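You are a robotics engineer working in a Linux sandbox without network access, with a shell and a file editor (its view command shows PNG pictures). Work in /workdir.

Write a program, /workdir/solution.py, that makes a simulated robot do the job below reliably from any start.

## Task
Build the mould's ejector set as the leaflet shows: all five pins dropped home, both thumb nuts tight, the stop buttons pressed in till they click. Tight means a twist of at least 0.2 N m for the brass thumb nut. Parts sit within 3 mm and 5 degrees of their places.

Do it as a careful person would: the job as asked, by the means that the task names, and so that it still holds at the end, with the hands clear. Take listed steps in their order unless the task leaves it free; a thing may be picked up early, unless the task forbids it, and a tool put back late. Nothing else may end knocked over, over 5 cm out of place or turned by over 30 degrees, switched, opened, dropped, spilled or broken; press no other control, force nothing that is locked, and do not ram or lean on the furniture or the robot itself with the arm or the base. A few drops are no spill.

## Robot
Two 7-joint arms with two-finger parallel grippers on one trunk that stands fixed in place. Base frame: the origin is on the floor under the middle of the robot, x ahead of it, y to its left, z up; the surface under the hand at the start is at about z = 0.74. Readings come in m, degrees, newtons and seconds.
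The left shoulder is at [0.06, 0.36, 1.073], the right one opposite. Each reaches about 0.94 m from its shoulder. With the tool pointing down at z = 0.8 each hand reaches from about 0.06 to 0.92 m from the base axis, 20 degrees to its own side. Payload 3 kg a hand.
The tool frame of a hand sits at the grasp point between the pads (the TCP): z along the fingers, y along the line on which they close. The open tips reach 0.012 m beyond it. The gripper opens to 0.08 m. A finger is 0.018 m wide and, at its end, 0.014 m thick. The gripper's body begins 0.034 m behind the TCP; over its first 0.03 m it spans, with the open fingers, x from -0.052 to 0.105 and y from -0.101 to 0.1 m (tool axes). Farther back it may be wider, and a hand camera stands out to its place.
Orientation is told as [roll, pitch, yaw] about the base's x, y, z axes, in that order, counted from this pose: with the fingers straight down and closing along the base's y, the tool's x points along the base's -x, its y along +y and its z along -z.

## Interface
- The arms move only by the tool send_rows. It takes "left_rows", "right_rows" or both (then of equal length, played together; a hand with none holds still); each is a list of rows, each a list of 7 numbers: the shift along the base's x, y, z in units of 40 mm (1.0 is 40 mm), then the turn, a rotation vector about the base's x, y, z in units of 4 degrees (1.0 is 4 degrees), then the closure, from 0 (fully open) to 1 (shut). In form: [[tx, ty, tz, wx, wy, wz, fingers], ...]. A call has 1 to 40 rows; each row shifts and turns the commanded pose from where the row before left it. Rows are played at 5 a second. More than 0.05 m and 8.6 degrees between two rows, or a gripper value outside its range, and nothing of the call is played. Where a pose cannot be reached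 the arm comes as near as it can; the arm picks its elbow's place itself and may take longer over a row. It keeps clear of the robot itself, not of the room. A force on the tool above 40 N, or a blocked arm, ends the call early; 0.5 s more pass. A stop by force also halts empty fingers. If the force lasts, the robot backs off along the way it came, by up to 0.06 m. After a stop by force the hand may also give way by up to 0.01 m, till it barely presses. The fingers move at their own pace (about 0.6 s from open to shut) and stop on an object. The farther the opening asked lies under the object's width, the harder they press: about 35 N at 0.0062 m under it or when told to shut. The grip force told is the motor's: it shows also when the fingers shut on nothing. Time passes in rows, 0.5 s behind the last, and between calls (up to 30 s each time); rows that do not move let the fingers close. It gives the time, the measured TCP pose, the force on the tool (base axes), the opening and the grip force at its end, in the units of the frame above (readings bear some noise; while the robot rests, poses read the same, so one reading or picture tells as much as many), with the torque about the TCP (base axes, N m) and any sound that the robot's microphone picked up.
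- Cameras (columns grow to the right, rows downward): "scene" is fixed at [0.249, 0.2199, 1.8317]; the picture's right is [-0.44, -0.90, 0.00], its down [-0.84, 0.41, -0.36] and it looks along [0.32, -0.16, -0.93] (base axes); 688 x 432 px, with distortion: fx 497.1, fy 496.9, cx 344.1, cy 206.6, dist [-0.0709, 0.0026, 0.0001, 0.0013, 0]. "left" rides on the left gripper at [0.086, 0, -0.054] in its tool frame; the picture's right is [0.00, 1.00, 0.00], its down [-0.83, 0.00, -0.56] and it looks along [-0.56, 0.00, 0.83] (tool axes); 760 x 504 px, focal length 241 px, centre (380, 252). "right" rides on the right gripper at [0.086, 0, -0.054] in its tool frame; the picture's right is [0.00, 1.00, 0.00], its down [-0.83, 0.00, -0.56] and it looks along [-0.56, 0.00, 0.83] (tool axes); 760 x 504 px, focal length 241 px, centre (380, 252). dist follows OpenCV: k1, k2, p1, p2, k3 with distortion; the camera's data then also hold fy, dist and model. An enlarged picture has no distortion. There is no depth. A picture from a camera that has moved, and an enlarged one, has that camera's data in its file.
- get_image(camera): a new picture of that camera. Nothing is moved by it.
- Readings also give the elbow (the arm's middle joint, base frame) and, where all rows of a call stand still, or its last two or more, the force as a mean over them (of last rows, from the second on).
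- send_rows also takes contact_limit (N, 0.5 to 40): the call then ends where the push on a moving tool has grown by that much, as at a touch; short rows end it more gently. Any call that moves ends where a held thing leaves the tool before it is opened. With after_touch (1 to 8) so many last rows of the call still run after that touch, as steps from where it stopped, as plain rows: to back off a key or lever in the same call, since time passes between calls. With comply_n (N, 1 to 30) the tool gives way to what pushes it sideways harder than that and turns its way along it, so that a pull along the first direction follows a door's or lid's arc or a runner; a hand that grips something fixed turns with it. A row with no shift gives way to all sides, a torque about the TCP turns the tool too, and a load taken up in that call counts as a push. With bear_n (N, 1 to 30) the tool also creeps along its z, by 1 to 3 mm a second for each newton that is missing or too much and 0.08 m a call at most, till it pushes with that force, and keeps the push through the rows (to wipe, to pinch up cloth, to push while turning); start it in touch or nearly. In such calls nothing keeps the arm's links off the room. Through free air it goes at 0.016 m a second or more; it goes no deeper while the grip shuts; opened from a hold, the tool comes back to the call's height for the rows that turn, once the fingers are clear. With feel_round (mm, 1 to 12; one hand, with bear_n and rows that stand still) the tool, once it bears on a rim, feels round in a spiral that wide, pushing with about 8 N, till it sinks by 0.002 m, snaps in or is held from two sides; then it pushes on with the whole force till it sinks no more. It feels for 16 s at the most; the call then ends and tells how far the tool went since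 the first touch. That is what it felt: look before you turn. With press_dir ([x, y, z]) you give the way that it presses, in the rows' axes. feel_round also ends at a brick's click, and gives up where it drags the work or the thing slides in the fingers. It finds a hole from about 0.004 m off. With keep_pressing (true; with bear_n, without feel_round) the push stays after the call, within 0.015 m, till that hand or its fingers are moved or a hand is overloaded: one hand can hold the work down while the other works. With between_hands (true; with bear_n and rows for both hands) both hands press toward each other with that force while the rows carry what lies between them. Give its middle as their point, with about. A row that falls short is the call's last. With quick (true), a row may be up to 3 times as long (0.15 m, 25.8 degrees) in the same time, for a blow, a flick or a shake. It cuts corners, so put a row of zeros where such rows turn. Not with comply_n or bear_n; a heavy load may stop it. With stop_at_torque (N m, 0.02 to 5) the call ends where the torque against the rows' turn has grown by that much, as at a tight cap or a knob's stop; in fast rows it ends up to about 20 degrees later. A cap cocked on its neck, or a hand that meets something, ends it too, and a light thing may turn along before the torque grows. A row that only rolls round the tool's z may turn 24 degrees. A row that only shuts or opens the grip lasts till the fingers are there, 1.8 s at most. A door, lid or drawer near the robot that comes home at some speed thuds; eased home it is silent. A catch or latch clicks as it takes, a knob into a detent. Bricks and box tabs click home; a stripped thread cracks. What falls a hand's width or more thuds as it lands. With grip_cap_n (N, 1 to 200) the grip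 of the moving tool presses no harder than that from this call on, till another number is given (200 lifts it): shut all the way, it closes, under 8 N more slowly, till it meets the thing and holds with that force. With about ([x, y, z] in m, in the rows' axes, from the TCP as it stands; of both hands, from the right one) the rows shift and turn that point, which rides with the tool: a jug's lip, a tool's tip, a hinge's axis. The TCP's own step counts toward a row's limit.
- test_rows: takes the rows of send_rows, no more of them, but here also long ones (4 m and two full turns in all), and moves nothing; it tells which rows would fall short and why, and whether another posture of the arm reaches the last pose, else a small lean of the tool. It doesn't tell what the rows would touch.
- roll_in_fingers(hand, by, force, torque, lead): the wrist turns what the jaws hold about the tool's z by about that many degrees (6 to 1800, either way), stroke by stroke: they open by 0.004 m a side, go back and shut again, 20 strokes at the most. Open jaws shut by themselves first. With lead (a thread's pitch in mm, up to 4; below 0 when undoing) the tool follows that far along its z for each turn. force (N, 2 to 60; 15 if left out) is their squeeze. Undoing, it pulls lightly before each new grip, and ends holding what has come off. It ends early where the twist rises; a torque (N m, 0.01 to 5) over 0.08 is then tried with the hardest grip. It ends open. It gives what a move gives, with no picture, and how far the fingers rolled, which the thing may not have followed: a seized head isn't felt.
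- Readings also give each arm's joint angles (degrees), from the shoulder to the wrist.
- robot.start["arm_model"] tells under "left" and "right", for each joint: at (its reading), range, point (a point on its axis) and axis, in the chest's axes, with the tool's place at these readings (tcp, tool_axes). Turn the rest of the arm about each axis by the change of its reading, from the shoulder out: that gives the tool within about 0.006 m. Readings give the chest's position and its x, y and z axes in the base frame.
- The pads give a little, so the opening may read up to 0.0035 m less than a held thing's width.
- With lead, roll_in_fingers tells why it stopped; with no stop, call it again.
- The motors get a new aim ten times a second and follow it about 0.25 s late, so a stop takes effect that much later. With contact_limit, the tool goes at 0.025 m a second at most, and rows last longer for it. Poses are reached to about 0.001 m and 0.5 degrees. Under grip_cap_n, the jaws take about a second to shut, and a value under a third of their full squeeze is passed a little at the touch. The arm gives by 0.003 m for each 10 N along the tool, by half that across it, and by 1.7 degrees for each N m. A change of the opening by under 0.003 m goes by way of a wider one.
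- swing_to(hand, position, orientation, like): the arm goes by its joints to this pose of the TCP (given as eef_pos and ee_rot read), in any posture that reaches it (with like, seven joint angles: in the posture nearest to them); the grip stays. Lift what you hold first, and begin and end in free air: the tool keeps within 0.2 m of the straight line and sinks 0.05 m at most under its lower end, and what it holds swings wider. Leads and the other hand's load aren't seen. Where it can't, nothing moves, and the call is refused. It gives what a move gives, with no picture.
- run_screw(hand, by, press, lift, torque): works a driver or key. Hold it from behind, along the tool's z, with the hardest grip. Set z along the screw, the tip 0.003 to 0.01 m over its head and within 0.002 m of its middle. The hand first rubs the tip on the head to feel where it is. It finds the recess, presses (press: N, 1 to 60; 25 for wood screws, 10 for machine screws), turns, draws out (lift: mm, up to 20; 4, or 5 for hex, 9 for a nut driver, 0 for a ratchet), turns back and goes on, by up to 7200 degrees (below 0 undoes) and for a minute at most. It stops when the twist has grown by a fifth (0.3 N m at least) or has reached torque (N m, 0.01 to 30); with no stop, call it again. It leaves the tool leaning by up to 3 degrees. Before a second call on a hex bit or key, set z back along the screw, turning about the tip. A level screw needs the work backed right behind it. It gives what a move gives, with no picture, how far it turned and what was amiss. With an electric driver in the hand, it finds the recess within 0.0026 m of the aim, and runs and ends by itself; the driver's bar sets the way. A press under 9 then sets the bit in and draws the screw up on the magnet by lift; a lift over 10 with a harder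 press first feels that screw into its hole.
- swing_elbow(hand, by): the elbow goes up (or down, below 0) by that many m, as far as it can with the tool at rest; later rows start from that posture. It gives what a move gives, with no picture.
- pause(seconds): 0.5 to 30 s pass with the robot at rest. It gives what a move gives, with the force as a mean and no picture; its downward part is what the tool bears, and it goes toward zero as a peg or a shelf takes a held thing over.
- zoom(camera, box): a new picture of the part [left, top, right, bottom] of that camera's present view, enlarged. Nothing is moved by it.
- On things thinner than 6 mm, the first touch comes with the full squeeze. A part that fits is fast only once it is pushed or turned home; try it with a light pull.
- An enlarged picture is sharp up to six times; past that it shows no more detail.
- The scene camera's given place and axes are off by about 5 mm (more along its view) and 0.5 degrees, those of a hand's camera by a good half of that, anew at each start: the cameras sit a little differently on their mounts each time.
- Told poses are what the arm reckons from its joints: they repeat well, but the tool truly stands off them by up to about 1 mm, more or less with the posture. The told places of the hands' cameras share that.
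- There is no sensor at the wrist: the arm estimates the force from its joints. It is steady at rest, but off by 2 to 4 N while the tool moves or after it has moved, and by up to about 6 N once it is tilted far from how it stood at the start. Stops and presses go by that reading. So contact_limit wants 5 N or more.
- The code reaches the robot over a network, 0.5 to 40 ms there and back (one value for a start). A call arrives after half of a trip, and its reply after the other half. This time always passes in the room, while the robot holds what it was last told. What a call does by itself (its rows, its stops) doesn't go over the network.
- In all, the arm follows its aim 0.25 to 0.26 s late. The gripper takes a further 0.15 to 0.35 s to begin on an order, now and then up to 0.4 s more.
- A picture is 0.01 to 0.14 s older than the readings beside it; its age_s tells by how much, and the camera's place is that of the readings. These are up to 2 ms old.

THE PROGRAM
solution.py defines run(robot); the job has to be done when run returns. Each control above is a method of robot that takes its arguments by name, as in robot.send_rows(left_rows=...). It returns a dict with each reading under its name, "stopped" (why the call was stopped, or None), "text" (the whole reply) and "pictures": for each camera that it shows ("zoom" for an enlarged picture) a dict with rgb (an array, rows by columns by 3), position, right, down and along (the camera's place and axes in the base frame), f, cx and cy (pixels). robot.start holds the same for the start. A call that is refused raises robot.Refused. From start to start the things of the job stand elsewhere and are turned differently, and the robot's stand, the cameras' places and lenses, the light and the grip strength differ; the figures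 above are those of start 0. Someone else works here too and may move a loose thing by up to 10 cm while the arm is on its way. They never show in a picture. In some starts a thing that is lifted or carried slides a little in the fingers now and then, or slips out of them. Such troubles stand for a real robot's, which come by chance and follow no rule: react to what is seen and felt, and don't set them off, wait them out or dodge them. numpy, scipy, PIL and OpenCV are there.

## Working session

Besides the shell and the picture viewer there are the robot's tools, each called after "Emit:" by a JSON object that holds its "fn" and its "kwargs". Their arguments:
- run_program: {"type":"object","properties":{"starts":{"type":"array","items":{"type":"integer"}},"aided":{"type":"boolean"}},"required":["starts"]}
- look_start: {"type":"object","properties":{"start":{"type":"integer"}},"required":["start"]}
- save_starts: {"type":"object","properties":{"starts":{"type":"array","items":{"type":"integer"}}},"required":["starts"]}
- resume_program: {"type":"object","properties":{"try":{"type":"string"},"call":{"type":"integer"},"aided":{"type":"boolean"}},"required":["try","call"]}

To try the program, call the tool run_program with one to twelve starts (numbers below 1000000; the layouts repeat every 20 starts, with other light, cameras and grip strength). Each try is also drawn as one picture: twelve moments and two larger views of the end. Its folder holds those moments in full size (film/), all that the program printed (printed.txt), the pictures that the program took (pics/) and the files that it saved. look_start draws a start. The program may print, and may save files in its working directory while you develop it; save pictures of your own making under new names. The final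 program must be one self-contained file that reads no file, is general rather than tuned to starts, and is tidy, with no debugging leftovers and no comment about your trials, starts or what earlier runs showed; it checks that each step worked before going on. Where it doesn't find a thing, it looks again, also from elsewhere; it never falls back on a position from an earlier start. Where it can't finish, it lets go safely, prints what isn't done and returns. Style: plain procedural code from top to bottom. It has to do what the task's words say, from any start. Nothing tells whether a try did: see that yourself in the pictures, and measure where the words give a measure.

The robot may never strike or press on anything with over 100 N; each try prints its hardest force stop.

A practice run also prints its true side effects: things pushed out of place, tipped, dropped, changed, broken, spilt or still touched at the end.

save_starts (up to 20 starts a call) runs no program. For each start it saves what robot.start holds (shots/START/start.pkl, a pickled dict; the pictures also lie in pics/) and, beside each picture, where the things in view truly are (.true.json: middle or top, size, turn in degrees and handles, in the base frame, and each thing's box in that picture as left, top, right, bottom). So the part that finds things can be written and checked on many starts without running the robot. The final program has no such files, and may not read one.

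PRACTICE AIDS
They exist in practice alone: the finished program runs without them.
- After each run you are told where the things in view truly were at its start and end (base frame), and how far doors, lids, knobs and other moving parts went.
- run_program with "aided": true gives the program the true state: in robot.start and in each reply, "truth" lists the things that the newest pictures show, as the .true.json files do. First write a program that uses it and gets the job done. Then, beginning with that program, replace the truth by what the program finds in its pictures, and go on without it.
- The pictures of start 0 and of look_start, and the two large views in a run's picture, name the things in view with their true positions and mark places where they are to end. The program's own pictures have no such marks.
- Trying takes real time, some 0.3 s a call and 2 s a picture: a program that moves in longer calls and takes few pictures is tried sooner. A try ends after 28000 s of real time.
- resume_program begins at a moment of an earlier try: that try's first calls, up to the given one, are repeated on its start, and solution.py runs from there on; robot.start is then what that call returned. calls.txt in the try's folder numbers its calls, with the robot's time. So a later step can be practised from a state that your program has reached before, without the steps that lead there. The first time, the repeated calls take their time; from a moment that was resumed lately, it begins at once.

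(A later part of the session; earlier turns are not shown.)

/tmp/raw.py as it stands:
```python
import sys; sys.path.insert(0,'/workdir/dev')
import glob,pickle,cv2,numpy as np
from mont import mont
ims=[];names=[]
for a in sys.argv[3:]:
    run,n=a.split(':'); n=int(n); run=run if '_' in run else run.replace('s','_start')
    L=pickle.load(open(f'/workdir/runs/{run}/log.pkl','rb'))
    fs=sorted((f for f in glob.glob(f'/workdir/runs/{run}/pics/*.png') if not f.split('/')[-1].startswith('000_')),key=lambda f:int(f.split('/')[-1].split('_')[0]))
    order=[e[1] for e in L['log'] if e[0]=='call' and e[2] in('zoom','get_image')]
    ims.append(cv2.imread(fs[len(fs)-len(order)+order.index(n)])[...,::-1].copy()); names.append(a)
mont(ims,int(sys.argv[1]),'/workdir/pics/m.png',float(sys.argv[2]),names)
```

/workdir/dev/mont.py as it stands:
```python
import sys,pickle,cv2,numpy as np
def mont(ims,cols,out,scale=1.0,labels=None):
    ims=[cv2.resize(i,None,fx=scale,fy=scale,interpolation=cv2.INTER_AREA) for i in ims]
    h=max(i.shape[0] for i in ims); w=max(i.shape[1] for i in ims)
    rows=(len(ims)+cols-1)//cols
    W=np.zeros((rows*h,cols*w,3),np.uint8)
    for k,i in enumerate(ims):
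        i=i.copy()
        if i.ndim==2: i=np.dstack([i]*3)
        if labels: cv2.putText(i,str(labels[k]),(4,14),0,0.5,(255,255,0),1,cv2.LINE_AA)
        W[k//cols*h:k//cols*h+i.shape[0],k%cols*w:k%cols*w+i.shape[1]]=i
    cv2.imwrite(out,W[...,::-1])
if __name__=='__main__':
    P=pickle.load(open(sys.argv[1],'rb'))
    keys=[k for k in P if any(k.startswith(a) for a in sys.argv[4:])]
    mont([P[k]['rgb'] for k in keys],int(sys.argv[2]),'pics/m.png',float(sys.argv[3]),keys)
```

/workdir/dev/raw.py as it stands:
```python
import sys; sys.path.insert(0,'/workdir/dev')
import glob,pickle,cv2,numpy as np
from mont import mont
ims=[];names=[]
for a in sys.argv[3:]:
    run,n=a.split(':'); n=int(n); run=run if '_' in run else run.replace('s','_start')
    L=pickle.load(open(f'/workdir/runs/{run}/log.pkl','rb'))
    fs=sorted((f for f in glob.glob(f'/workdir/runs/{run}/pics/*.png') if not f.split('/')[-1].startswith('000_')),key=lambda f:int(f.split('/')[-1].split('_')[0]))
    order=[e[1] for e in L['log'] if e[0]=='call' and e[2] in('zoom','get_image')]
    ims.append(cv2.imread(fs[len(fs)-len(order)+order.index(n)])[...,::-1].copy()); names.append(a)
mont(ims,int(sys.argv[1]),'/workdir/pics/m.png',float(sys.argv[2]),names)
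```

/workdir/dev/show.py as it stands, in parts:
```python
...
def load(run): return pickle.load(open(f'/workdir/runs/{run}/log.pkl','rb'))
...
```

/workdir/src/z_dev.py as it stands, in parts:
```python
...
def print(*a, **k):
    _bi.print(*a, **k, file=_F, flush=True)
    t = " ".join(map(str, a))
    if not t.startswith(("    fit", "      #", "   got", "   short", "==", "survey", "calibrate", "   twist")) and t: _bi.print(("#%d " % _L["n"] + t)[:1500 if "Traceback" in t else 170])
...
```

Emit:
{"fn": "run_program", "kwargs": {"starts": [0,1,2,3,4,5,6,7,8,9], "aided": true}}

```text
start 0: the program ran to its end; ended at 402 s after 294 calls; force stops 0; side effects: none; picture: runs/028_start0/film.png
truly, at the start (base frame, m): mould core plate middle [0.511, 0.082, 0.803], turned 122.0 degrees; ejector pin middle [0.566, -0.092, 0.79], turned -81.0 degrees; ejector pin middle [0.573, -0.142, 0.79], turned -81.0 degrees; ejector pin middle [0.581, -0.191, 0.79], turned -81.0 degrees; ejector pin middle [0.588, -0.241, 0.79], turned -81.0 degrees; bronze sprue pin middle [0.518, -0.115, 0.79], turned -81.0 degrees; die spring middle [0.683, -0.048, 0.755], turned 60.0 degrees; spacer rail middle [0.503, 0.483, 0.771], turned -62.0 degrees; die spring middle [0.703, -0.101, 0.755], turned -18.0 degrees; spacer rail middle [0.715, 0.192, 0.771], turned -27.0 degrees; red retainer plate middle [0.498, 0.258, 0.757], turned -8.0 degrees; green back plate middle [0.682, 0.388, 0.746], turned 94.0 degrees; brass thumb nut middle [0.724, 0.082, 0.747], turned -55.0 degrees; black stop button middle [0.528, -0.179, 0.78], turned -81.0 degrees; brass thumb nut middle [0.666, -0.326, 0.747], turned -84.0 degrees; black stop button middle [0.536, -0.233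, 0.78], turned -81.0 degrees
truly, at the end (base frame, m): mould core plate middle [0.511, 0.082, 0.803], turned 122.0 degrees; ejector pin middle [0.566, -0.092, 0.79], turned -81.0 degrees; ejector pin middle [0.573, -0.142, 0.79], turned -81.0 degrees; ejector pin middle [0.581, -0.191, 0.79], turned -81.0 degrees; ejector pin middle [0.588, -0.241, 0.79], turned -81.0 degrees; bronze sprue pin middle [0.518, -0.115, 0.79], turned -81.0 degrees; die spring middle [0.549, 0.023, 0.828], turned 62.0 degrees; spacer rail middle [0.465, 0.053, 0.844], turned -58.0 degrees; die spring middle [0.475, 0.142, 0.828], turned -6.0 degrees; spacer rail middle [0.558, 0.111, 0.844], turned -58.0 degrees; red retainer plate middle [0.519, 0.285, 0.754], turned -17.0 degrees; green back plate middle [0.682, 0.388, 0.746], turned 94.0 degrees; brass thumb nut middle [0.724, 0.082, 0.747], turned -55.0 degrees; black stop button middle [0.528, -0.179, 0.78], turned -81.0 degrees; brass thumb nut middle [0.666, -0.326, 0.747], turned -84.0 degrees; black stop button middle [0.536, -0.233, 0.78], turned -81.0 degrees
#39 DROP spring [ 703. -101.  793.] [657. -53. 913.]
#39 Trying again: dropped
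#39    search #39 spring [680. -77. 853.]
#41    found #41 [(0, array([ 703., -102.,  755.])), (0, array([683., -47., 755.]))]
#74 DROP spring [683. -48. 793.] [656. -34. 876.]
#74 Trying again: dropped
#74    search #74 spring [670. -41. 834.]
#76    found #76 [(0, array([684., -48., 755.]))]
#109 DROP red [498. 258. 795.] [480. 142. 925.]
#109 Trying again: dropped
#109    search #109 red [489. 200. 860.]
#111    found #111 [(0, array([522., 292., 759.]))]
#116 Trying again: the red is not where it was
#128 Trying again: the fingers did not get hold of the red
#139 Trying again: the fingers did not get hold of the red
#149 Trying again: the fingers did not get hold of the red
#160 Trying again: the fingers did not get hold of the red
#172 Trying again: the fingers did not get hold of the red
#182 Trying again: the fingers did not get hold of the red
#192 Trying again: the fingers did not get hold of the red
#202 Trying again: the fingers did not get hold of the red
#214 Trying again: the fingers did not get hold of the red
#225 Trying again: the fingers did not get hold of the red
#225 TROUBLE the red could not be put in
#236 DROP rail [715. 193. 826.] [634. 136. 946.]
#236 Trying again: dropped
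#236    search #236 rail [675. 164. 886.]
#238    found #238 [(0, array([505., 485., 771.])), (0, array([737., 182., 771.]))]
#272 DROP rail [737. 183. 825.] [712. 168. 883.]
#272 Trying again: dropped
#272    search #272 rail [724. 176. 854.]
#274    found #274 [(0, array([736., 183., 771.]))]
#294 calls 294 cpu 45 built 4

start 1: the program ran to its end; ended at 325 s after 204 calls; force stops 0; side effects: none; picture: runs/028_start1/film.png
truly, at the start (base frame, m): mould core plate middle [0.461, 0.079, 0.803], turned -51.0 degrees; ejector pin middle [0.647, -0.101, 0.79], turned -92.0 degrees; ejector pin middle [0.645, -0.151, 0.79], turned -92.0 degrees; ejector pin middle [0.644, -0.201, 0.79], turned -92.0 degrees; ejector pin middle [0.643, -0.251, 0.79], turned -92.0 degrees; bronze sprue pin middle [0.597, -0.115, 0.79], turned -92.0 degrees; die spring middle [0.664, 0.014, 0.755], turned -91.0 degrees; spacer rail middle [0.704, 0.476, 0.771], turned -140.0 degrees; die spring middle [0.612, 0.119, 0.755], turned 115.0 degrees; spacer rail middle [0.499, 0.392, 0.771], turned 17.0 degrees; red retainer plate middle [0.679, 0.264, 0.757], turned -96.0 degrees; green back plate middle [0.381, 0.321, 0.746], turned -91.0 degrees; brass thumb nut middle [0.504, -0.251, 0.747], turned 149.0 degrees; black stop button middle [0.595, -0.18, 0.78], turned -92.0 degrees; brass thumb nut middle [0.383, -0.097, 0.747], turned -160.0 degrees; black stop button middle [0.593, -0.235, 0.78], turned -92.0 degrees
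truly, at the end (base frame, m): mould core plate middle [0.461, 0.079, 0.803], turned -51.0 degrees; ejector pin middle [0.647, -0.101, 0.79], turned -92.0 degrees; ejector pin middle [0.645, -0.151, 0.79], turned -92.0 degrees; ejector pin middle [0.644, -0.201, 0.79], turned -92.0 degrees; ejector pin middle [0.643, -0.251, 0.79], turned -92.0 degrees; bronze sprue pin middle [0.597, -0.115, 0.79], turned -92.0 degrees; die spring middle [0.417, 0.133, 0.828], turned -86.0 degrees; spacer rail middle [0.704, 0.476, 0.771], turned -140.0 degrees; die spring middle [0.505, 0.025, 0.828], turned 118.0 degrees; spacer rail middle [0.508, 0.197, 0.749], turned -29.0 degrees; red retainer plate middle [0.461, 0.079, 0.86], turned -51.0 degrees; green back plate middle [0.399, 0.098, 0.848], turned -53.0 degrees; brass thumb nut middle [0.504, -0.251, 0.747], turned 149.0 degrees; black stop button middle [0.595, -0.18, 0.78], turned -92.0 degrees; brass thumb nut middle [0.383, -0.097, 0.747], turned -160.0 degrees; black stop button middle [0.593, -0.235, 0.78], turned -92.0 degrees
 DROP spring [664.  14. 793.] [505.  24. 905.]
#42 Trying again: dropped
#42    search #42 spring [584.  19. 849.]
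#44    found #44 [(1, array([944., 936., 750.])), (0, array([613., 118., 755.])), (0, array([597.,  17., 755.]))]
#74 DROP spring [596.  19. 795.] [566.  38. 877.]
#74 Trying again: dropped
#74    search #74 spring [581.  28. 836.]
#76    found #76 [(0, array([595.,  18., 755.]))]
#109 DROP red [680. 263. 794.] [504. 114. 942.]
#109 Trying again: dropped
#109    search #109 red [592. 188. 868.]
#111    found #111 [(0, array([570., 171., 746.]))]
#143 DROP green [381. 321. 779.] [423.  10. 940.]
#143 Trying again: dropped
#143    search #143 green [402. 165. 860.]
#145    found #145 [(0, array([398., 103., 856.]))]
#147 Trying again: the green is not where it was
#149 Trying again: the green is not where it was
#149    search #149 green [401. 106. 863.]
#151    found #151 [(0, array([402., 111., 867.]))]
#153 Trying again: the green is not where it was
#153    search #153 green [402. 111. 867.]
#155    found #155 [(0, array([402., 114., 873.]))]
#157 Trying again: the green is not where it was
#157    search #157 green [402. 114. 873.]
#159    found #159 [(0, array([402., 109., 864.]))]
#161 Trying again: the green is not where it was
#161    search #161 green [402. 109. 864.]
#163    found #163 [(0, array([402., 113., 870.]))]
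#165 Trying again: the green is not where it was
#165    search #165 green [402. 113. 870.]
#167    found #167 [(0, array([402., 112., 870.]))]
#169 Trying again: the green is not where it was
#169    search #169 green [402. 112. 870.]
#171    found #171 [(0, array([402., 113., 871.]))]
#173 Trying again: the green is not where it was
#173    search #173 green [402. 113. 871.]
#175    found #175 [(0, array([402., 114., 872.]))]
#177 Trying again: the green is not where it was
#177    search #177 green [402. 114. 872.]
#179    found #179 [(0, array([402., 113., 871.]))]
#181 Trying again: the green is not where it was
#181    search #181 green [402. 113. 871.]
#183    found #183 [(0, array([401., 114., 871.]))]
#185 Trying again: the green is not where it was
#185 TROUBLE the green could not be put in
#197 DROP rail [499. 392. 825.] [551. 148. 928.]
#197 Trying again: dropped
#197    search #197 rail [525. 270. 877.]
#199    found #199 [(0, array([703., 474., 771.])), (1, array([508., 197., 749.]))]
#201 TROUBLE there is no room to take the rail
#203 TROUBLE there is no room to take the rail
#204 calls 204 cpu 45 built 3

start 2: the program ran to its end; ended at 760 s after 311 calls; force stops 0; side effects: none; picture: runs/028_start2/film.png
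truly, at the start (base frame, m): mould core plate middle [0.626, 0.026, 0.803], turned 4.0 degrees; ejector pin middle [0.698, -0.183, 0.79], turned -85.0 degrees; ejector pin middle [0.702, -0.233, 0.79], turned -85.0 degrees; ejector pin middle [0.706, -0.283, 0.79], turned -85.0 degrees; ejector pin middle [0.71, -0.333, 0.79], turned -85.0 degrees; bronze sprue pin middle [0.649, -0.202, 0.79], turned -85.0 degrees; die spring middle [0.527, -0.46, 0.755], turned 27.0 degrees; spacer rail middle [0.608, 0.485, 0.771], turned 42.0 degrees; die spring middle [0.516, -0.256, 0.755], turned -138.0 degrees; spacer rail middle [0.626, 0.267, 0.771], turned 128.0 degrees; red retainer plate middle [0.561, 0.157, 0.757], turned -2.0 degrees; green back plate middle [0.398, 0.211, 0.746], turned -114.0 degrees; brass thumb nut middle [0.534, -0.108, 0.747], turned -173.0 degrees; black stop button middle [0.654, -0.267, 0.78], turned -85.0 degrees; brass thumb nut middle [0.434, -0.13, 0.747], turned 1.0 degrees; black stop button middle [0.659, -0.322, 0.78], turned -85.0 degrees
truly, at the end (base frame, m): mould core plate middle [0.626, 0.026, 0.803], turned 4.0 degrees; ejector pin middle [0.698, -0.183, 0.79], turned -85.0 degrees; ejector pin middle [0.702, -0.233, 0.79], turned -85.0 degrees; ejector pin middle [0.706, -0.283, 0.79], turned -85.0 degrees; ejector pin middle [0.71, -0.333, 0.79], turned -85.0 degrees; bronze sprue pin middle [0.649, -0.202, 0.79], turned -85.0 degrees; die spring middle [0.695, 0.03, 0.828], turned 34.0 degrees; spacer rail middle [0.45, -0.33, 0.815], turned 174.0 degrees; die spring middle [0.588, -0.031, 0.749], turned -170.0 degrees; spacer rail middle [0.623, 0.081, 0.844], turned -176.0 degrees; red retainer plate middle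 [0.561, 0.157, 0.757], turned -2.0 degrees; green back plate middle [0.398, 0.211, 0.746], turned -114.0 degrees; brass thumb nut middle [0.534, -0.108, 0.747], turned -173.0 degrees; black stop button middle [0.654, -0.267, 0.78], turned -85.0 degrees; brass thumb nut middle [0.434, -0.13, 0.747], turned 1.0 degrees; black stop button middle [0.659, -0.322, 0.78], turned -85.0 degrees
#39 DROP spring [ 515. -256.  793.] [660. -28. 893.]
#39 Trying again: dropped
#39    search #39 spring [ 588. -142.  843.]
#53    found #53 [(0, array([588., -41., 755.])), (0, array([ 528., -460.,  755.]))]
#72 Trying again: the spring is not where it was
#72    search #72 spring [588. -41. 755.]
#96    found #96 [(0, array([588., -42., 755.]))]
#98 Trying again: the spring is not where it was
#98    search #98 spring [588. -42. 755.]
#102    found #102 [(1, array([625., 801., 750.]))]
#105 Trying again: the spring is not where it was
#105    search #105 spring [625. 801. 750.]
#152    found #152 []
#152 TROUBLE no spring is to be seen
#165 DROP rail [608. 484. 826.] [634. 258. 912.]
#165 Trying again: dropped
#165    search #165 rail [621. 371. 869.]
#167    found #167 [(0, array([626., 266., 771.])), (1, array([612., 409., 749.]))]
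#216 Trying again: the rail is not where it was
#216    search #216 rail [615. 435. 815.]
#218    found #218 [(1, array([617., 432., 749.]))]
#237 Trying again: the rail is not where it was
#237    search #237 rail [585. 435. 815.]
#239    found #239 [(1, array([581., 438., 749.]))]
#263 Trying again: the rail is not where it was
#263    search #263 rail [ 450. -330.  815.]
#310    found #310 []
#310 TROUBLE no rail is to be seen
#311 calls 311 cpu 234 built 2

start 3: the program ran to its end; ended at 287 s after 199 calls; force stops 0; side effects: none; picture: runs/028_start3/film.png
truly, at the start (base frame, m): mould core plate middle [0.61, -0.075, 0.803], turned -103.0 degrees; ejector pin middle [0.75, -0.273, 0.79], turned -96.0 degrees; ejector pin middle [0.745, -0.323, 0.79], turned -96.0 degrees; ejector pin middle [0.739, -0.373, 0.79], turned -96.0 degrees; ejector pin middle [0.734, -0.422, 0.79], turned -96.0 degrees; bronze sprue pin middle [0.699, -0.283, 0.79], turned -96.0 degrees; die spring middle [0.505, -0.336, 0.755], turned 126.0 degrees; spacer rail middle [0.483, 0.068, 0.771], turned -6.0 degrees; die spring middle [0.468, -0.066, 0.755], turned -167.0 degrees; spacer rail middle [0.84, 0.395, 0.771], turned 69.0 degrees; red retainer plate middle [0.668, 0.148, 0.757], turned 136.0 degrees; green back plate middle [0.564, 0.453, 0.746], turned 131.0 degrees; brass thumb nut middle [0.453, -0.181, 0.747], turned -118.0 degrees; black stop button middle [0.692, -0.348, 0.78], turned -96.0 degrees; brass thumb nut middle [0.515, -0.25, 0.747], turned 16.0 degrees; black stop button middle [0.686, -0.402, 0.78], turned -96.0 degrees
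truly, at the end (base frame, m): mould core plate middle [0.61, -0.075, 0.803], turned -103.0 degrees; ejector pin middle [0.75, -0.273, 0.79], turned -96.0 degrees; ejector pin middle [0.745, -0.323, 0.79], turned -96.0 degrees; ejector pin middle [0.739, -0.373, 0.79], turned -96.0 degrees; ejector pin middle [0.734, -0.422, 0.79], turned -96.0 degrees; bronze sprue pin middle [0.699, -0.283, 0.79], turned -96.0 degrees; die spring middle [0.588, -0.13, 0.828], turned 3.0 degrees; spacer rail middle [0.556, -0.063, 0.844], turned -103.0 degrees; die spring middle [0.625, -0.007, 0.828], turned -162.0 degrees; spacer rail middle [0.756, 0.214, 0.749], turned 51.0 degrees; red retainer plate middle [0.668, 0.148, 0.757], turned 136.0 degrees; green back plate middle [0.564, 0.453, 0.746], turned 131.0 degrees; brass thumb nut middle [0.453, -0.181, 0.747], turned -118.0 degrees; black stop button middle [0.692, -0.348, 0.78], turned -96.0 degrees; brass thumb nut middle [0.515, -0.25, 0.747], turned 16.0 degrees; black stop button middle [0.686, -0.402, 0.78], turned -96.0 degrees
#42 DROP spring [ 505. -337.  793.] [601. -72. 913.]
#42 Trying again: dropped
#42    search #42 spring [ 553. -204.  853.]
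#44    found #44 [(1, array([ 584., -190.,  750.])), (0, array([469., -66., 755.]))]
#68 Trying again: the spring is not where it was
#79 DROP spring [ 581. -194.  780.] [ 584. -186.  917.]
#79 Trying again: dropped
#79    search #79 spring [ 582. -190.  849.]
#81    found #81 [(1, array([ 671., -238.,  750.]))]
#119 CHECK FAILED spring
#128 Trying again: the spring is not in its place
#130 Trying again: the spring is not where it was
#132 Trying again: the spring is not where it was
#134 Trying again: the spring is not where it was
#136 Trying again: the spring is not where it was
#138 Trying again: the spring is not where it was
#140 Trying again: the spring is not where it was
#142 Trying again: the spring is not where it was
#144 Trying again: the spring is not where it was
#144 TROUBLE the spring could not be put in
#156 DROP rail [483.  68. 826.] [494.  -2. 909.]
#156 Trying again: dropped
#156    search #156 rail [488.  33. 868.]
#158    found #158 [(0, array([847., 398., 771.])), (0, array([485.,  25., 771.]))]
#194 DROP rail [841. 394. 826.] [776. 152. 991.]
#194 Trying again: dropped
#194    search #194 rail [809. 273. 908.]
#196    found #196 [(1, array([756., 215., 749.]))]
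#198 TROUBLE there is no room to take the rail
#199 calls 199 cpu 45 built 2

start 4: the program ran to its end; ended at 316 s after 200 calls; force stops 0; side effects: none; picture: runs/028_start4/film.png
truly, at the start (base frame, m): mould core plate middle [0.507, 0.014, 0.803], turned 98.0 degrees; ejector pin middle [0.616, -0.163, 0.79], turned -87.0 degrees; ejector pin middle [0.618, -0.213, 0.79], turned -87.0 degrees; ejector pin middle [0.621, -0.263, 0.79], turned -87.0 degrees; ejector pin middle [0.624, -0.313, 0.79], turned -87.0 degrees; bronze sprue pin middle [0.567, -0.18, 0.79], turned -87.0 degrees; die spring middle [0.612, 0.003, 0.755], turned 99.0 degrees; spacer rail middle [0.412, 0.485, 0.771], turned -60.0 degrees; die spring middle [0.495, -0.155, 0.755], turned -146.0 degrees; spacer rail middle [0.696, 0.374, 0.771], turned -23.0 degrees; red retainer plate middle [0.354, 0.071, 0.757], turned -111.0 degrees; green back plate middle [0.601, 0.251, 0.746], turned -170.0 degrees; brass thumb nut middle [0.462, -0.216, 0.747], turned -44.0 degrees; black stop button middle [0.57, -0.245, 0.78], turned -87.0 degrees; brass thumb nut middle [0.373, -0.212, 0.747], turned 62.0 degrees; black stop button middle [0.573, -0.3, 0.78], turned -87.0 degrees
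truly, at the end (base frame, m): mould core plate middle [0.507, 0.014, 0.803], turned 98.0 degrees; ejector pin middle [0.616, -0.163, 0.79], turned -87.0 degrees; ejector pin middle [0.618, -0.213, 0.79], turned -87.0 degrees; ejector pin middle [0.621, -0.263, 0.79], turned -87.0 degrees; ejector pin middle [0.624, -0.313, 0.79], turned -87.0 degrees; bronze sprue pin middle [0.567, -0.18, 0.79], turned -87.0 degrees; die spring middle [0.517, -0.055, 0.828], turned 97.0 degrees; spacer rail middle [0.561, 0.021, 0.844], turned -82.0 degrees; die spring middle [0.498, -0.045, 0.828], turned -152.0 degrees; spacer rail middle [0.453, 0.007, 0.844], turned -82.0 degrees; red retainer plate middle [0.354, 0.071, 0.757], turned -111.0 degrees; green back plate middle [0.601, 0.251, 0.746], turned -170.0 degrees; brass thumb nut middle [0.462, -0.216, 0.747], turned -44.0 degrees; black stop button middle [0.57, -0.245, 0.78], turned -87.0 degrees; brass thumb nut middle [0.373, -0.212, 0.747], turned 62.0 degrees; black stop button middle [0.573, -0.3, 0.78], turned -87.0 degrees
#39 DROP spring [613.   3. 794.] [516. -56. 908.]
#39 Trying again: dropped
#39    search #39 spring [565. -26. 851.]
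#41    found #41 [(0, array([532., -46., 828.])), (0, array([ 496., -155.,  755.]))]
#76 DROP spring [ 496. -155.  796.] [497.  48. 916.]
#76 Trying again: dropped
#76    search #76 spring [496. -53. 856.]
#80    found #80 [(1, array([449., 835., 750.])), (0, array([499., -45., 828.]))]
#82 Trying again: the spring is not where it was
#85 Trying again: the spring is not where it was
#85    search #85 spring [449. 835. 750.]
#105    found #105 [(1, array([503., -49., 823.]))]
#108 Trying again: the spring is not where it was
#110 Trying again: the spring is not where it was
#110    search #110 spring [502. -41. 823.]
#114    found #114 [(0, array([499., -45., 828.]))]
#116 Trying again: the spring is not where it was
#118 Trying again: the spring is not where it was
#120 Trying again: the spring is not where it was
#122 Trying again: the spring is not where it was
#124 Trying again: the spring is not where it was
#126 Trying again: the spring is not where it was
#128 Trying again: the spring is not where it was
#128 TROUBLE the spring could not be put in
#140 DROP rail [697. 374. 825.] [681. 305. 882.]
#140 Trying again: dropped
#140    search #140 rail [689. 339. 854.]
#142    found #142 [(0, array([412., 484., 771.])), (0, array([698., 375., 771.]))]
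#177 DROP rail [698. 374. 825.] [699. 374. 962.]
#177 Trying again: dropped
#177    search #177 rail [698. 374. 894.]
#179    found #179 [(0, array([699., 375., 771.]))]
#200 calls 200 cpu 54 built 3

start 5: the program ran to its end; ended at 493 s after 349 calls; force stops 0; side effects: none; picture: runs/028_start5/film.png
truly, at the start (base frame, m): mould core plate middle [0.506, 0.092, 0.803], turned 147.0 degrees; ejector pin middle [0.638, -0.214, 0.79], turned -109.0 degrees; ejector pin middle [0.621, -0.261, 0.79], turned -109.0 degrees; ejector pin middle [0.605, -0.308, 0.79], turned -109.0 degrees; ejector pin middle [0.588, -0.356, 0.79], turned -109.0 degrees; bronze sprue pin middle [0.586, -0.212, 0.79], turned -109.0 degrees; die spring middle [0.404, -0.286, 0.755], turned 76.0 degrees; spacer rail middle [0.528, 0.479, 0.771], turned -176.0 degrees; die spring middle [0.657, -0.11, 0.755], turned -137.0 degrees; spacer rail middle [0.751, 0.426, 0.771], turned -115.0 degrees; red retainer plate middle [0.518, 0.251, 0.757], turned 0.0 degrees; green back plate middle [0.518, 0.343, 0.746], turned -166.0 degrees; brass thumb nut middle [0.409, -0.198, 0.747], turned 122.0 degrees; black stop button middle [0.564, -0.273, 0.78], turned -109.0 degrees; brass thumb nut middle [0.716, 0.02, 0.747], turned -60.0 degrees; black stop button middle [0.546, -0.325, 0.78], turned -109.0 degrees
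truly, at the end (base frame, m): mould core plate middle [0.506, 0.092, 0.803], turned 147.0 degrees; ejector pin middle [0.638, -0.214, 0.79], turned -109.0 degrees; ejector pin middle [0.621, -0.261, 0.79], turned -109.0 degrees; ejector pin middle [0.605, -0.308, 0.79], turned -109.0 degrees; ejector pin middle [0.588, -0.356, 0.79], turned -109.0 degrees; bronze sprue pin middle [0.586, -0.212, 0.79], turned -109.0 degrees; die spring middle [0.447, 0.13, 0.828], turned 64.0 degrees; spacer rail middle [0.476, 0.046, 0.844], turned 147.0 degrees; die spring middle [0.565, 0.053, 0.828], turned -132.0 degrees; spacer rail middle [0.536, 0.138, 0.844], turned -33.0 degrees; red retainer plate middle [0.506, 0.092, 0.86], turned -33.0 degrees; green back plate middle [0.506, 0.093, 0.861], turned -33.0 degrees; brass thumb nut middle [0.528, 0.077, 0.88], turned 99.0 degrees; black stop button middle [0.564, -0.273, 0.78], turned -109.0 degrees; brass thumb nut middle [0.483, 0.107, 0.88], turned -54.0 degrees; black stop button middle [0.546, -0.325, 0.78], turned -109.0 degrees
#39 DROP spring [ 403. -286.  793.] [549.  23. 900.]
#39 Trying again: dropped
#39    search #39 spring [ 476. -131.  846.]
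#41    found #41 [(0, array([ 661., -110.,  755.])), (0, array([518., -50., 755.]))]
#70 DROP spring [515. -51. 794.] [447. 130. 908.]
#70 Trying again: dropped
#70    search #70 spring [481.  40. 851.]
#79    found #79 [(0, array([478.,  54., 828.]))]
#107 DROP red [518. 250. 794.] [476.  46. 943.]
#107 Trying again: dropped
#107    search #107 red [497. 148. 868.]
#109    found #109 [(0, array([489., 132., 834.]))]
#111 Trying again: the red is not where it was
#116 Trying again: the red is not where it was
#146 DROP green [516. 343. 780.] [514. 304. 891.]
#146 Trying again: dropped
#146    search #146 green [514. 323. 836.]
#148    found #148 [(0, array([516., 344., 746.]))]
#177 Trying again: the nut is not where it was
#177    search #177 nut [716.  20. 748.]
#179    found #179 [(0, array([ 410., -198.,  748.])), (0, array([661.,  19., 748.]))]
#193 DROP nut [661.  19. 782.] [529.  78. 907.]
#193 Trying again: dropped
#193    search #193 nut [595.  48. 845.]
#199    found #199 [(0, array([ 410., -198.,  748.])), (0, array([544.,  71., 874.]))]
#236 DROP nut [552.  68. 908.] [483. 107. 907.]
#236 Trying again: dropped
#236    search #236 nut [518.  88. 907.]
#238    found #238 [(0, array([500.,  99., 874.]))]
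#270 DROP rail [529. 480. 826.] [546. 383. 891.]
#270 Trying again: dropped
#270    search #270 rail [538. 432. 859.]
#272    found #272 [(0, array([526., 479., 771.])), (0, array([751., 427., 771.]))]
#307 DROP rail [527. 480. 826.] [502. 236. 961.]
#307 Trying again: dropped
#307    search #307 rail [514. 358. 893.]
#309    found #309 [(0, array([506., 302., 771.]))]
#320 Trying again: the rail slipped out of the fingers
#320    search #320 rail [507. 302. 814.]
#322    found #322 [(0, array([503., 300., 771.]))]
#349 calls 349 cpu 67 built 8

start 6: the program ran to its end; ended at 449 s after 313 calls; force stops 0; side effects: none; picture: runs/028_start6/film.png
truly, at the start (base frame, m): mould core plate middle [0.491, -0.022, 0.803], turned -11.0 degrees; ejector pin middle [0.539, -0.151, 0.79], turned -80.0 degrees; ejector pin middle [0.547, -0.2, 0.79], turned -80.0 degrees; ejector pin middle [0.556, -0.249, 0.79], turned -80.0 degrees; ejector pin middle [0.564, -0.298, 0.79], turned -80.0 degrees; bronze sprue pin middle [0.492, -0.174, 0.79], turned -80.0 degrees; die spring middle [0.394, -0.243, 0.755], turned -140.0 degrees; spacer rail middle [0.46, 0.485, 0.771], turned 174.0 degrees; die spring middle [0.54, 0.099, 0.755], turned -42.0 degrees; spacer rail middle [0.729, 0.43, 0.771], turned 118.0 degrees; red retainer plate middle [0.543, 0.162, 0.757], turned 1.0 degrees; green back plate middle [0.578, 0.378, 0.746], turned 155.0 degrees; brass thumb nut middle [0.632, -0.093, 0.747], turned 79.0 degrees; black stop button middle [0.503, -0.238, 0.78], turned -80.0 degrees; brass thumb nut middle [0.488, -0.37, 0.747], turned -165.0 degrees; black stop button middle [0.512, -0.292, 0.78], turned -80.0 degrees
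truly, at the end (base frame, m): 
#40 DROP spring [ 394. -243.  792.] [ 498. -113.  886.]
#40 Trying again: dropped
#40    search #40 spring [ 446. -178.  839.]
#42    found #42 [(0, array([544., 106., 755.])), (0, array([ 433., -197.,  755.]))]
#73 DROP spring [538.  98. 795.] [422.  -9. 907.]
#73 Trying again: dropped
#73    search #73 spring [480.  45. 851.]
#75    found #75 [(0, array([438.,   5., 828.]))]
#77 Trying again: the spring is not where it was
#77    search #77 spring [438.   5. 828.]
#79    found #79 [(0, array([438.,   6., 828.]))]
#108 DROP red [542. 161. 794.] [535. 132. 878.]
#108 Trying again: dropped
#108    search #108 red [539. 147. 836.]
#110    found #110 [(0, array([545., 161., 746.]))]
#145 DROP green [578. 378. 780.] [558. 241. 857.]
#145 Trying again: dropped
#145    search #145 green [568. 309. 818.]
#147    found #147 [(0, array([570., 326., 746.]))]
#179 DROP nut [ 488. -370.  781.] [ 505. -164.  892.]
#179 Trying again: dropped
#179    search #179 nut [ 496. -267.  836.]
#181    found #181 [(0, array([632., -93., 748.])), (0, array([ 433., -333.,  748.]))]
#215 DROP nut [632. -92. 784.] [464. -18. 919.]
#215 Trying again: dropped
#215    search #215 nut [548. -55. 852.]
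#217    found #217 [(0, array([500., -67., 820.])), (0, array([530., -33., 874.]))]
#250 DROP rail [460. 485. 826.] [474. 416. 894.]
#250 Trying again: dropped
#250    search #250 rail [466. 450. 860.]
#252    found #252 [(0, array([461., 485., 771.])), (0, array([729., 430., 771.]))]
#287 DROP rail [461. 485. 826.] [462. 484. 961.]
#287 Trying again: dropped
#287    search #287 rail [462. 485. 893.]
#289    found #289 [(0, array([460., 485., 771.]))]
#313 calls 313 cpu 57 built 8

start 7: the program ran to its end; ended at 399 s after 288 calls; force stops 0; side effects: none; picture: runs/028_start7/film.png
truly, at the start (base frame, m): mould core plate middle [0.492, -0.086, 0.803], turned -81.0 degrees; ejector pin middle [0.537, -0.24, 0.79], turned -85.0 degrees; ejector pin middle [0.541, -0.289, 0.79], turned -85.0 degrees; ejector pin middle [0.546, -0.339, 0.79], turned -85.0 degrees; ejector pin middle [0.55, -0.389, 0.79], turned -85.0 degrees; bronze sprue pin middle [0.488, -0.259, 0.79], turned -85.0 degrees; die spring middle [0.65, -0.346, 0.755], turned -154.0 degrees; spacer rail middle [0.465, 0.126, 0.771], turned 147.0 degrees; die spring middle [0.541, -0.508, 0.755], turned -121.0 degrees; spacer rail middle [0.357, 0.27, 0.771], turned -156.0 degrees; red retainer plate middle [0.338, -0.144, 0.757], turned 76.0 degrees; green back plate middle [0.307, 0.088, 0.746], turned -122.0 degrees; brass thumb nut middle [0.307, -0.316, 0.747], turned 148.0 degrees; black stop button middle [0.494, -0.324, 0.78], turned -85.0 degrees; brass thumb nut middle [0.651, -0.302, 0.747], turned 101.0 degrees; black stop button middle [0.499, -0.378, 0.78], turned -85.0 degrees
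truly, at the end (base frame, m): mould core plate middle [0.492, -0.086, 0.803], turned -81.0 degrees; ejector pin middle [0.537, -0.24, 0.79], turned -85.0 degrees; ejector pin middle [0.541, -0.289, 0.79], turned -85.0 degrees; ejector pin middle [0.546, -0.339, 0.79], turned -85.0 degrees; ejector pin middle [0.55, -0.389, 0.79], turned -85.0 degrees; bronze sprue pin middle [0.488, -0.259, 0.79], turned -85.0 degrees; die spring middle [0.481, -0.018, 0.828], turned -152.0 degrees; spacer rail middle [0.437, -0.094, 0.844], turned 99.0 degrees; die spring middle [0.503, -0.156, 0.828], turned -112.0 degrees; spacer rail middle [0.545, -0.078, 0.844], turned -81.0 degrees; red retainer plate middle [0.491, -0.086, 0.86], turned 99.0 degrees; green back plate middle [0.492, -0.086, 0.861], turned -81.0 degrees; brass thumb nut middle [0.496, -0.113, 0.88], turned 141.0 degrees; black stop button middle [0.494, -0.324, 0.78], turned -85.0 degrees; brass thumb nut middle [0.651, -0.302, 0.747], turned 101.0 degrees; black stop button middle [0.499, -0.378, 0.78], turned -85.0 degrees
#39 DROP spring [ 542. -509.  792.] [ 530. -403.  879.]
#39 Trying again: dropped
#39    search #39 spring [ 536. -456.  836.]
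#41    found #41 [(0, array([ 541., -507.,  755.])), (0, array([ 651., -345.,  755.]))]
#75 DROP spring [ 650. -345.  793.] [ 558. -167.  875.]
#75 Trying again: dropped
#75    search #75 spring [ 604. -256.  834.]
#77    found #77 [(0, array([ 600., -249.,  755.]))]
#112 DROP red [ 338. -145.  794.] [ 428. -115.  909.]
#112 Trying again: dropped
#112    search #112 red [ 383. -130.  851.]
#114    found #114 [(0, array([ 338., -144.,  746.]))]
#149 DROP green [309.  89. 779.] [354.  22. 874.]
#149 Trying again: dropped
#149    search #149 green [331.  55. 827.]
#151    found #151 [(0, array([306.,  88., 746.]))]
#188 DROP nut [ 307. -316.  782.] [ 472. -138.  902.]
#188 Trying again: dropped
#188    search #188 nut [ 390. -227.  842.]
#191    found #191 [(0, array([ 649., -299.,  748.])), (0, array([ 404., -208.,  748.]))]
#216 TROUBLE there is no room to take the nut
#229 DROP rail [465. 126. 825.] [513.  41. 904.]
#229 Trying again: dropped
#229    search #229 rail [489.  83. 865.]
#231    found #231 [(0, array([463., 126., 771.])), (0, array([355., 270., 771.]))]
#264 DROP rail [463. 126. 826.] [439.  29. 961.]
#264 Trying again: dropped
#264    search #264 rail [451.  78. 893.]
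#266    found #266 [(0, array([461., 127., 771.]))]
#288 calls 288 cpu 52 built 7

start 8: the program ran to its end; ended at 447 s after 159 calls; force stops 0; side effects: none; picture: runs/028_start8/film.png
truly, at the start (base frame, m): mould core plate middle [0.63, 0.035, 0.803], turned -100.0 degrees; ejector pin middle [0.615, -0.163, 0.79], turned -83.0 degrees; ejector pin middle [0.621, -0.212, 0.79], turned -83.0 degrees; ejector pin middle [0.627, -0.262, 0.79], turned -83.0 degrees; ejector pin middle [0.634, -0.311, 0.79], turned -83.0 degrees; bronze sprue pin middle [0.567, -0.184, 0.79], turned -83.0 degrees; die spring middle [0.465, -0.328, 0.755], turned 69.0 degrees; spacer rail middle [0.649, 0.299, 0.771], turned -62.0 degrees; die spring middle [0.471, -0.124, 0.755], turned 157.0 degrees; spacer rail middle [0.515, 0.469, 0.771], turned 179.0 degrees; red retainer plate middle [0.449, 0.198, 0.757], turned 52.0 degrees; green back plate middle [0.489, 0.358, 0.746], turned 162.0 degrees; brass thumb nut middle [0.39, 0.006, 0.747], turned -116.0 degrees; black stop button middle [0.575, -0.248, 0.78], turned -83.0 degrees; brass thumb nut middle [0.696, -0.212, 0.747], turned -160.0 degrees; black stop button middle [0.582, -0.303, 0.78], turned -83.0 degrees
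truly, at the end (base frame, m): mould core plate middle [0.63, 0.035, 0.803], turned -100.0 degrees; ejector pin middle [0.615, -0.163, 0.79], turned -83.0 degrees; ejector pin middle [0.621, -0.212, 0.79], turned -83.0 degrees; ejector pin middle [0.627, -0.262, 0.79], turned -83.0 degrees; ejector pin middle [0.634, -0.311, 0.79], turned -83.0 degrees; bronze sprue pin middle [0.567, -0.184, 0.79], turned -83.0 degrees; die spring middle [0.643, 0.104, 0.828], turned 75.0 degrees; spacer rail middle [0.576, 0.045, 0.844], turned -101.0 degrees; die spring middle [0.52, -0.058, 0.755], turned 157.0 degrees; spacer rail middle [0.55, 0.232, 0.757], turned 145.0 degrees; red retainer plate middle [0.449, 0.198, 0.757], turned 52.0 degrees; green back plate middle [0.489, 0.358, 0.746], turned 162.0 degrees; brass thumb nut middle [0.39, 0.006, 0.747], turned -116.0 degrees; black stop button middle [0.575, -0.248, 0.78], turned -83.0 degrees; brass thumb nut middle [0.696, -0.212, 0.747], turned -160.0 degrees; black stop button middle [0.582, -0.303, 0.78], turned -83.0 degrees
#39 DROP spring [ 472. -123.  794.] [566.   3. 876.]
#39 Trying again: dropped
#39    search #39 spring [519. -60. 835.]
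#41    found #41 [(1, array([996., 872., 750.])), (0, array([520., -58., 755.])), (0, array([ 465., -330.,  755.]))]
#66 Trying again: the left hand found no place to look at the spring from
#66 Trying again: the left hand found no place to look at the spring from
#66 Trying again: the left hand found no place to look at the spring from
#66 Trying again: the left hand found no place to look at the spring from
#66 Trying again: the left hand found no place to look at the spring from
#66 Trying again: the left hand found no place to look at the spring from
#66 Trying again: the left hand found no place to look at the spring from
#66 Trying again: the left hand found no place to look at the spring from
#66 Trying again: the left hand found no place to look at the spring from
#66 Trying again: the left hand found no place to look at the spring from
#66 Trying again: the left hand found no place to look at the spring from
#66 Trying again: the left hand found no place to look at the spring from
#66 TROUBLE the spring could not be put in
#78 DROP rail [514. 469. 825.] [520. 263. 909.]
#78 Trying again: dropped
#78    search #78 rail [517. 366. 867.]
#80    found #80 [(0, array([649., 300., 771.])), (0, array([518., 343., 783.]))]
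#111 DROP rail [518. 342. 838.] [603. 194. 945.]
#111 Trying again: dropped
#111    search #111 rail [560. 268. 891.]
#158    found #158 []
#158 TROUBLE no rail is to be seen
#159 calls 159 cpu 193 built 2

start 9: the program ran to its end; ended at 434 s after 317 calls; force stops 0; side effects: none; picture: runs/028_start9/film.png
truly, at the start (base frame, m): mould core plate middle [0.299, -0.041, 0.803], turned -95.0 degrees; ejector pin middle [0.563, -0.198, 0.79], turned -101.0 degrees; ejector pin middle [0.554, -0.247, 0.79], turned -101.0 degrees; ejector pin middle [0.544, -0.296, 0.79], turned -101.0 degrees; ejector pin middle [0.534, -0.345, 0.79], turned -101.0 degrees; bronze sprue pin middle [0.512, -0.203, 0.79], turned -101.0 degrees; die spring middle [0.547, -0.445, 0.755], turned -134.0 degrees; spacer rail middle [0.531, 0.338, 0.771], turned 51.0 degrees; die spring middle [0.458, -0.055, 0.755], turned 125.0 degrees; spacer rail middle [0.491, 0.503, 0.771], turned 167.0 degrees; red retainer plate middle [0.488, 0.156, 0.757], turned -140.0 degrees; green back plate middle [0.337, 0.272, 0.746], turned 73.0 degrees; brass thumb nut middle [0.544, 0.025, 0.747], turned 4.0 degrees; black stop button middle [0.499, -0.267, 0.78], turned -101.0 degrees; brass thumb nut middle [0.385, -0.211, 0.747], turned 15.0 degrees; black stop button middle [0.488, -0.321, 0.78], turned -101.0 degrees
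truly, at the end (base frame, m): mould core plate middle [0.299, -0.041, 0.803], turned -95.0 degrees; ejector pin middle [0.563, -0.198, 0.79], turned -101.0 degrees; ejector pin middle [0.554, -0.247, 0.79], turned -101.0 degrees; ejector pin middle [0.544, -0.296, 0.79], turned -101.0 degrees; ejector pin middle [0.534, -0.345, 0.79], turned -101.0 degrees; bronze sprue pin middle [0.512, -0.203, 0.79], turned -101.0 degrees; die spring middle [0.293, -0.111, 0.828], turned -138.0 degrees; spacer rail middle [0.353, -0.046, 0.844], turned 85.0 degrees; die spring middle [0.305, 0.028, 0.828], turned 124.0 degrees; spacer rail middle [0.244, -0.036, 0.844], turned 85.0 degrees; red retainer plate middle [0.299, -0.041, 0.86], turned -94.0 degrees; green back plate middle [0.299, -0.041, 0.861], turned 85.0 degrees; brass thumb nut middle [0.297, -0.068, 0.88], turned 0.0 degrees; black stop button middle [0.499, -0.267, 0.78], turned -101.0 degrees; brass thumb nut middle [0.301, -0.014, 0.88], turned 51.0 degrees; black stop button middle [0.488, -0.321, 0.78], turned -101.0 degrees
#39 DROP spring [ 548. -447.  793.] [ 463. -334.  860.]
#39 Trying again: dropped
#39    search #39 spring [ 506. -391.  827.]
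#41    found #41 [(0, array([459., -53., 755.])), (0, array([ 525., -414.,  755.]))]
#73 DROP spring [458. -54. 794.] [367.  -5. 891.]
#73 Trying again: dropped
#73    search #73 spring [412. -29. 842.]
#75    found #75 [(0, array([459., -53., 755.]))]
#109 DROP red [488. 157. 794.] [421.  56. 891.]
#109 Trying again: dropped
#109    search #109 red [455. 106. 842.]
#111    found #111 [(0, array([477., 142., 746.]))]
#144 DROP green [338. 272. 779.] [302. 179. 872.]
#144 Trying again: dropped
#144    search #144 green [320. 226. 826.]
#147    found #147 [(0, array([337., 273., 746.]))]
#183 DROP nut [545.  24. 782.] [452. -11. 885.]
#183 Trying again: dropped
#183    search #183 nut [498.   6. 834.]
#185    found #185 [(0, array([ 387., -210.,  748.])), (0, array([545.,  26., 748.]))]
#219 DROP nut [ 387. -212.  782.] [301. -13. 907.]
#219 Trying again: dropped
#219    search #219 nut [ 344. -112.  845.]
#221    found #221 [(0, array([309., -34., 874.]))]
#254 DROP rail [491. 503. 826.] [464. 332. 901.]
#254 Trying again: dropped
#254    search #254 rail [477. 418. 863.]
#256    found #256 [(0, array([479., 430., 771.])), (0, array([531., 338., 771.]))]
#293 DROP rail [480. 429. 826.] [408. 306. 960.]
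#293 Trying again: dropped
#293    search #293 rail [444. 368. 893.]
#295    found #295 [(0, array([459., 398., 771.]))]
#317 calls 317 cpu 49 built 8
```

```bash
cd /workdir; cat > dev/truth.py <<'E'
"""truth.py RUN name n0 n1: how the things of that name truly lay, whenever that changed"""
import pickle,sys,numpy as np
L=pickle.load(open(f'/workdir/runs/{sys.argv[1]}/log.pkl','rb')); seen=set()
for e in L['log']:
    if e[0]=='call' and int(sys.argv[3])<=e[1]<=int(sys.argv[4]):
        for t in e[4].get('truth',[]):
            k=(t['name'],tuple(np.round(np.array(t['centre'])*300)),round(t['tilt']/2))
            if sys.argv[2] in t['name'] and k not in seen: seen.add(k); print(e[1],t['centre'],'yaw',t['yaw'],'tilt',t['tilt'])
E
python3 dev/truth.py 028_start0 red 109 140; python3 dev/truth.py 028_start1 green 143 150;  python3 dev/truth.py 028_start2 rail 165 270; sed -n '/DROP red/,/#139/p' runs/028_start0/detail.txt | head -24 | cut -c1-170; python3 dev/raw.py 3 0.7 028s0:113 028s0:116 028s1:147 028s2:98 028s3:130 028s4:116
```

```text
109 [0.519, 0.285, 0.754] yaw -17.0 tilt 137
143 [0.399, 0.098, 0.848] yaw -53.0 tilt 64
165 [0.613, 0.41, 0.749] yaw 5.0 tilt 90
165 [0.626, 0.267, 0.771] yaw 128.0 tilt 0
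178 [0.626, 0.267, 0.796] yaw 128.0 tilt 1
180 [0.649, 0.127, 0.905] yaw -177.0 tilt 0
182 [0.623, 0.082, 0.871] yaw -176.0 tilt 0
183 [0.623, 0.081, 0.871] yaw -176.0 tilt 0
184 [0.623, 0.081, 0.866] yaw -176.0 tilt 0
185 [0.621, 0.08, 0.865] yaw -176.0 tilt 0
190 [0.622, 0.081, 0.844] yaw -176.0 tilt 0
206 [0.612, 0.411, 0.773] yaw 5.0 tilt 90
208 [0.616, 0.434, 0.83] yaw 82.0 tilt 90
210 [0.615, 0.436, 0.83] yaw 83.0 tilt 90
211 [0.615, 0.435, 0.83] yaw 81.0 tilt 90
212 [0.615, 0.435, 0.815] yaw 67.0 tilt 90
215 [0.606, 0.485, 0.953] yaw -80.0 tilt 90
217 [0.617, 0.433, 0.749] yaw -92.0 tilt 90
228 [0.617, 0.433, 0.774] yaw -92.0 tilt 90
230 [0.586, 0.435, 0.83] yaw -127.0 tilt 90
233 [0.585, 0.435, 0.815] yaw 92.0 tilt 90
236 [0.533, 0.435, 0.951] yaw 0.0 tilt 90
238 [0.582, 0.438, 0.749] yaw -16.0 tilt 90
248 [0.581, 0.438, 0.749] yaw -16.0 tilt 90
249 [0.581, 0.438, 0.774] yaw -16.0 tilt 90
251 [0.451, -0.329, 0.829] yaw 6.0 tilt 90
255 [0.449, -0.33, 0.815] yaw 120.0 tilt 90
DROP red [498. 258. 795.] [480. 142. 925.]
Trying again: dropped
   search #109 red [489. 200. 860.]
    fit #111 examine red [(0, array([522., 292., 759.]), np.float64(0.72))]
   found #111 [(0, array([522., 292., 759.]))]
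   got plan #113 red left rest 0 [522. 293. 759.] cost 13 
    fit #116 refine red None
    fit #116 examine red [(0, array([521., 292., 762.]), np.float64(0.73))]
Trying again: the red is not where it was
   got plan #118 red left rest 0 [522. 293. 762.] cost 12 
Trying again: the fingers did not get hold of the red
   got plan #130 red left rest 0 [522. 293. 762.] cost 13 
Trying again: the fingers did not get hold of the red
   got plan #141 red left rest 0 [522. 293. 762.] cost 37 
Trying again: the fingers did not get hold of the red
   got plan #151 red left rest 0 [522. 293. 762.] cost 38 
Trying again: the fingers did not get hold of the red
   got plan #162 red left rest 0 [522. 293. 762.] cost 62 
Trying again: the fingers did not get hold of the red
   got plan #174 red left rest 0 [522. 293. 762.] cost 63 
Trying again: the fingers did not get hold of the red
   got plan #184 red left rest 0 [522. 293. 762.] cost 87 
Trying again: the fingers did not get hold of the red
   got plan #194 red left rest 0 [522. 293. 762.] cost 88 
```

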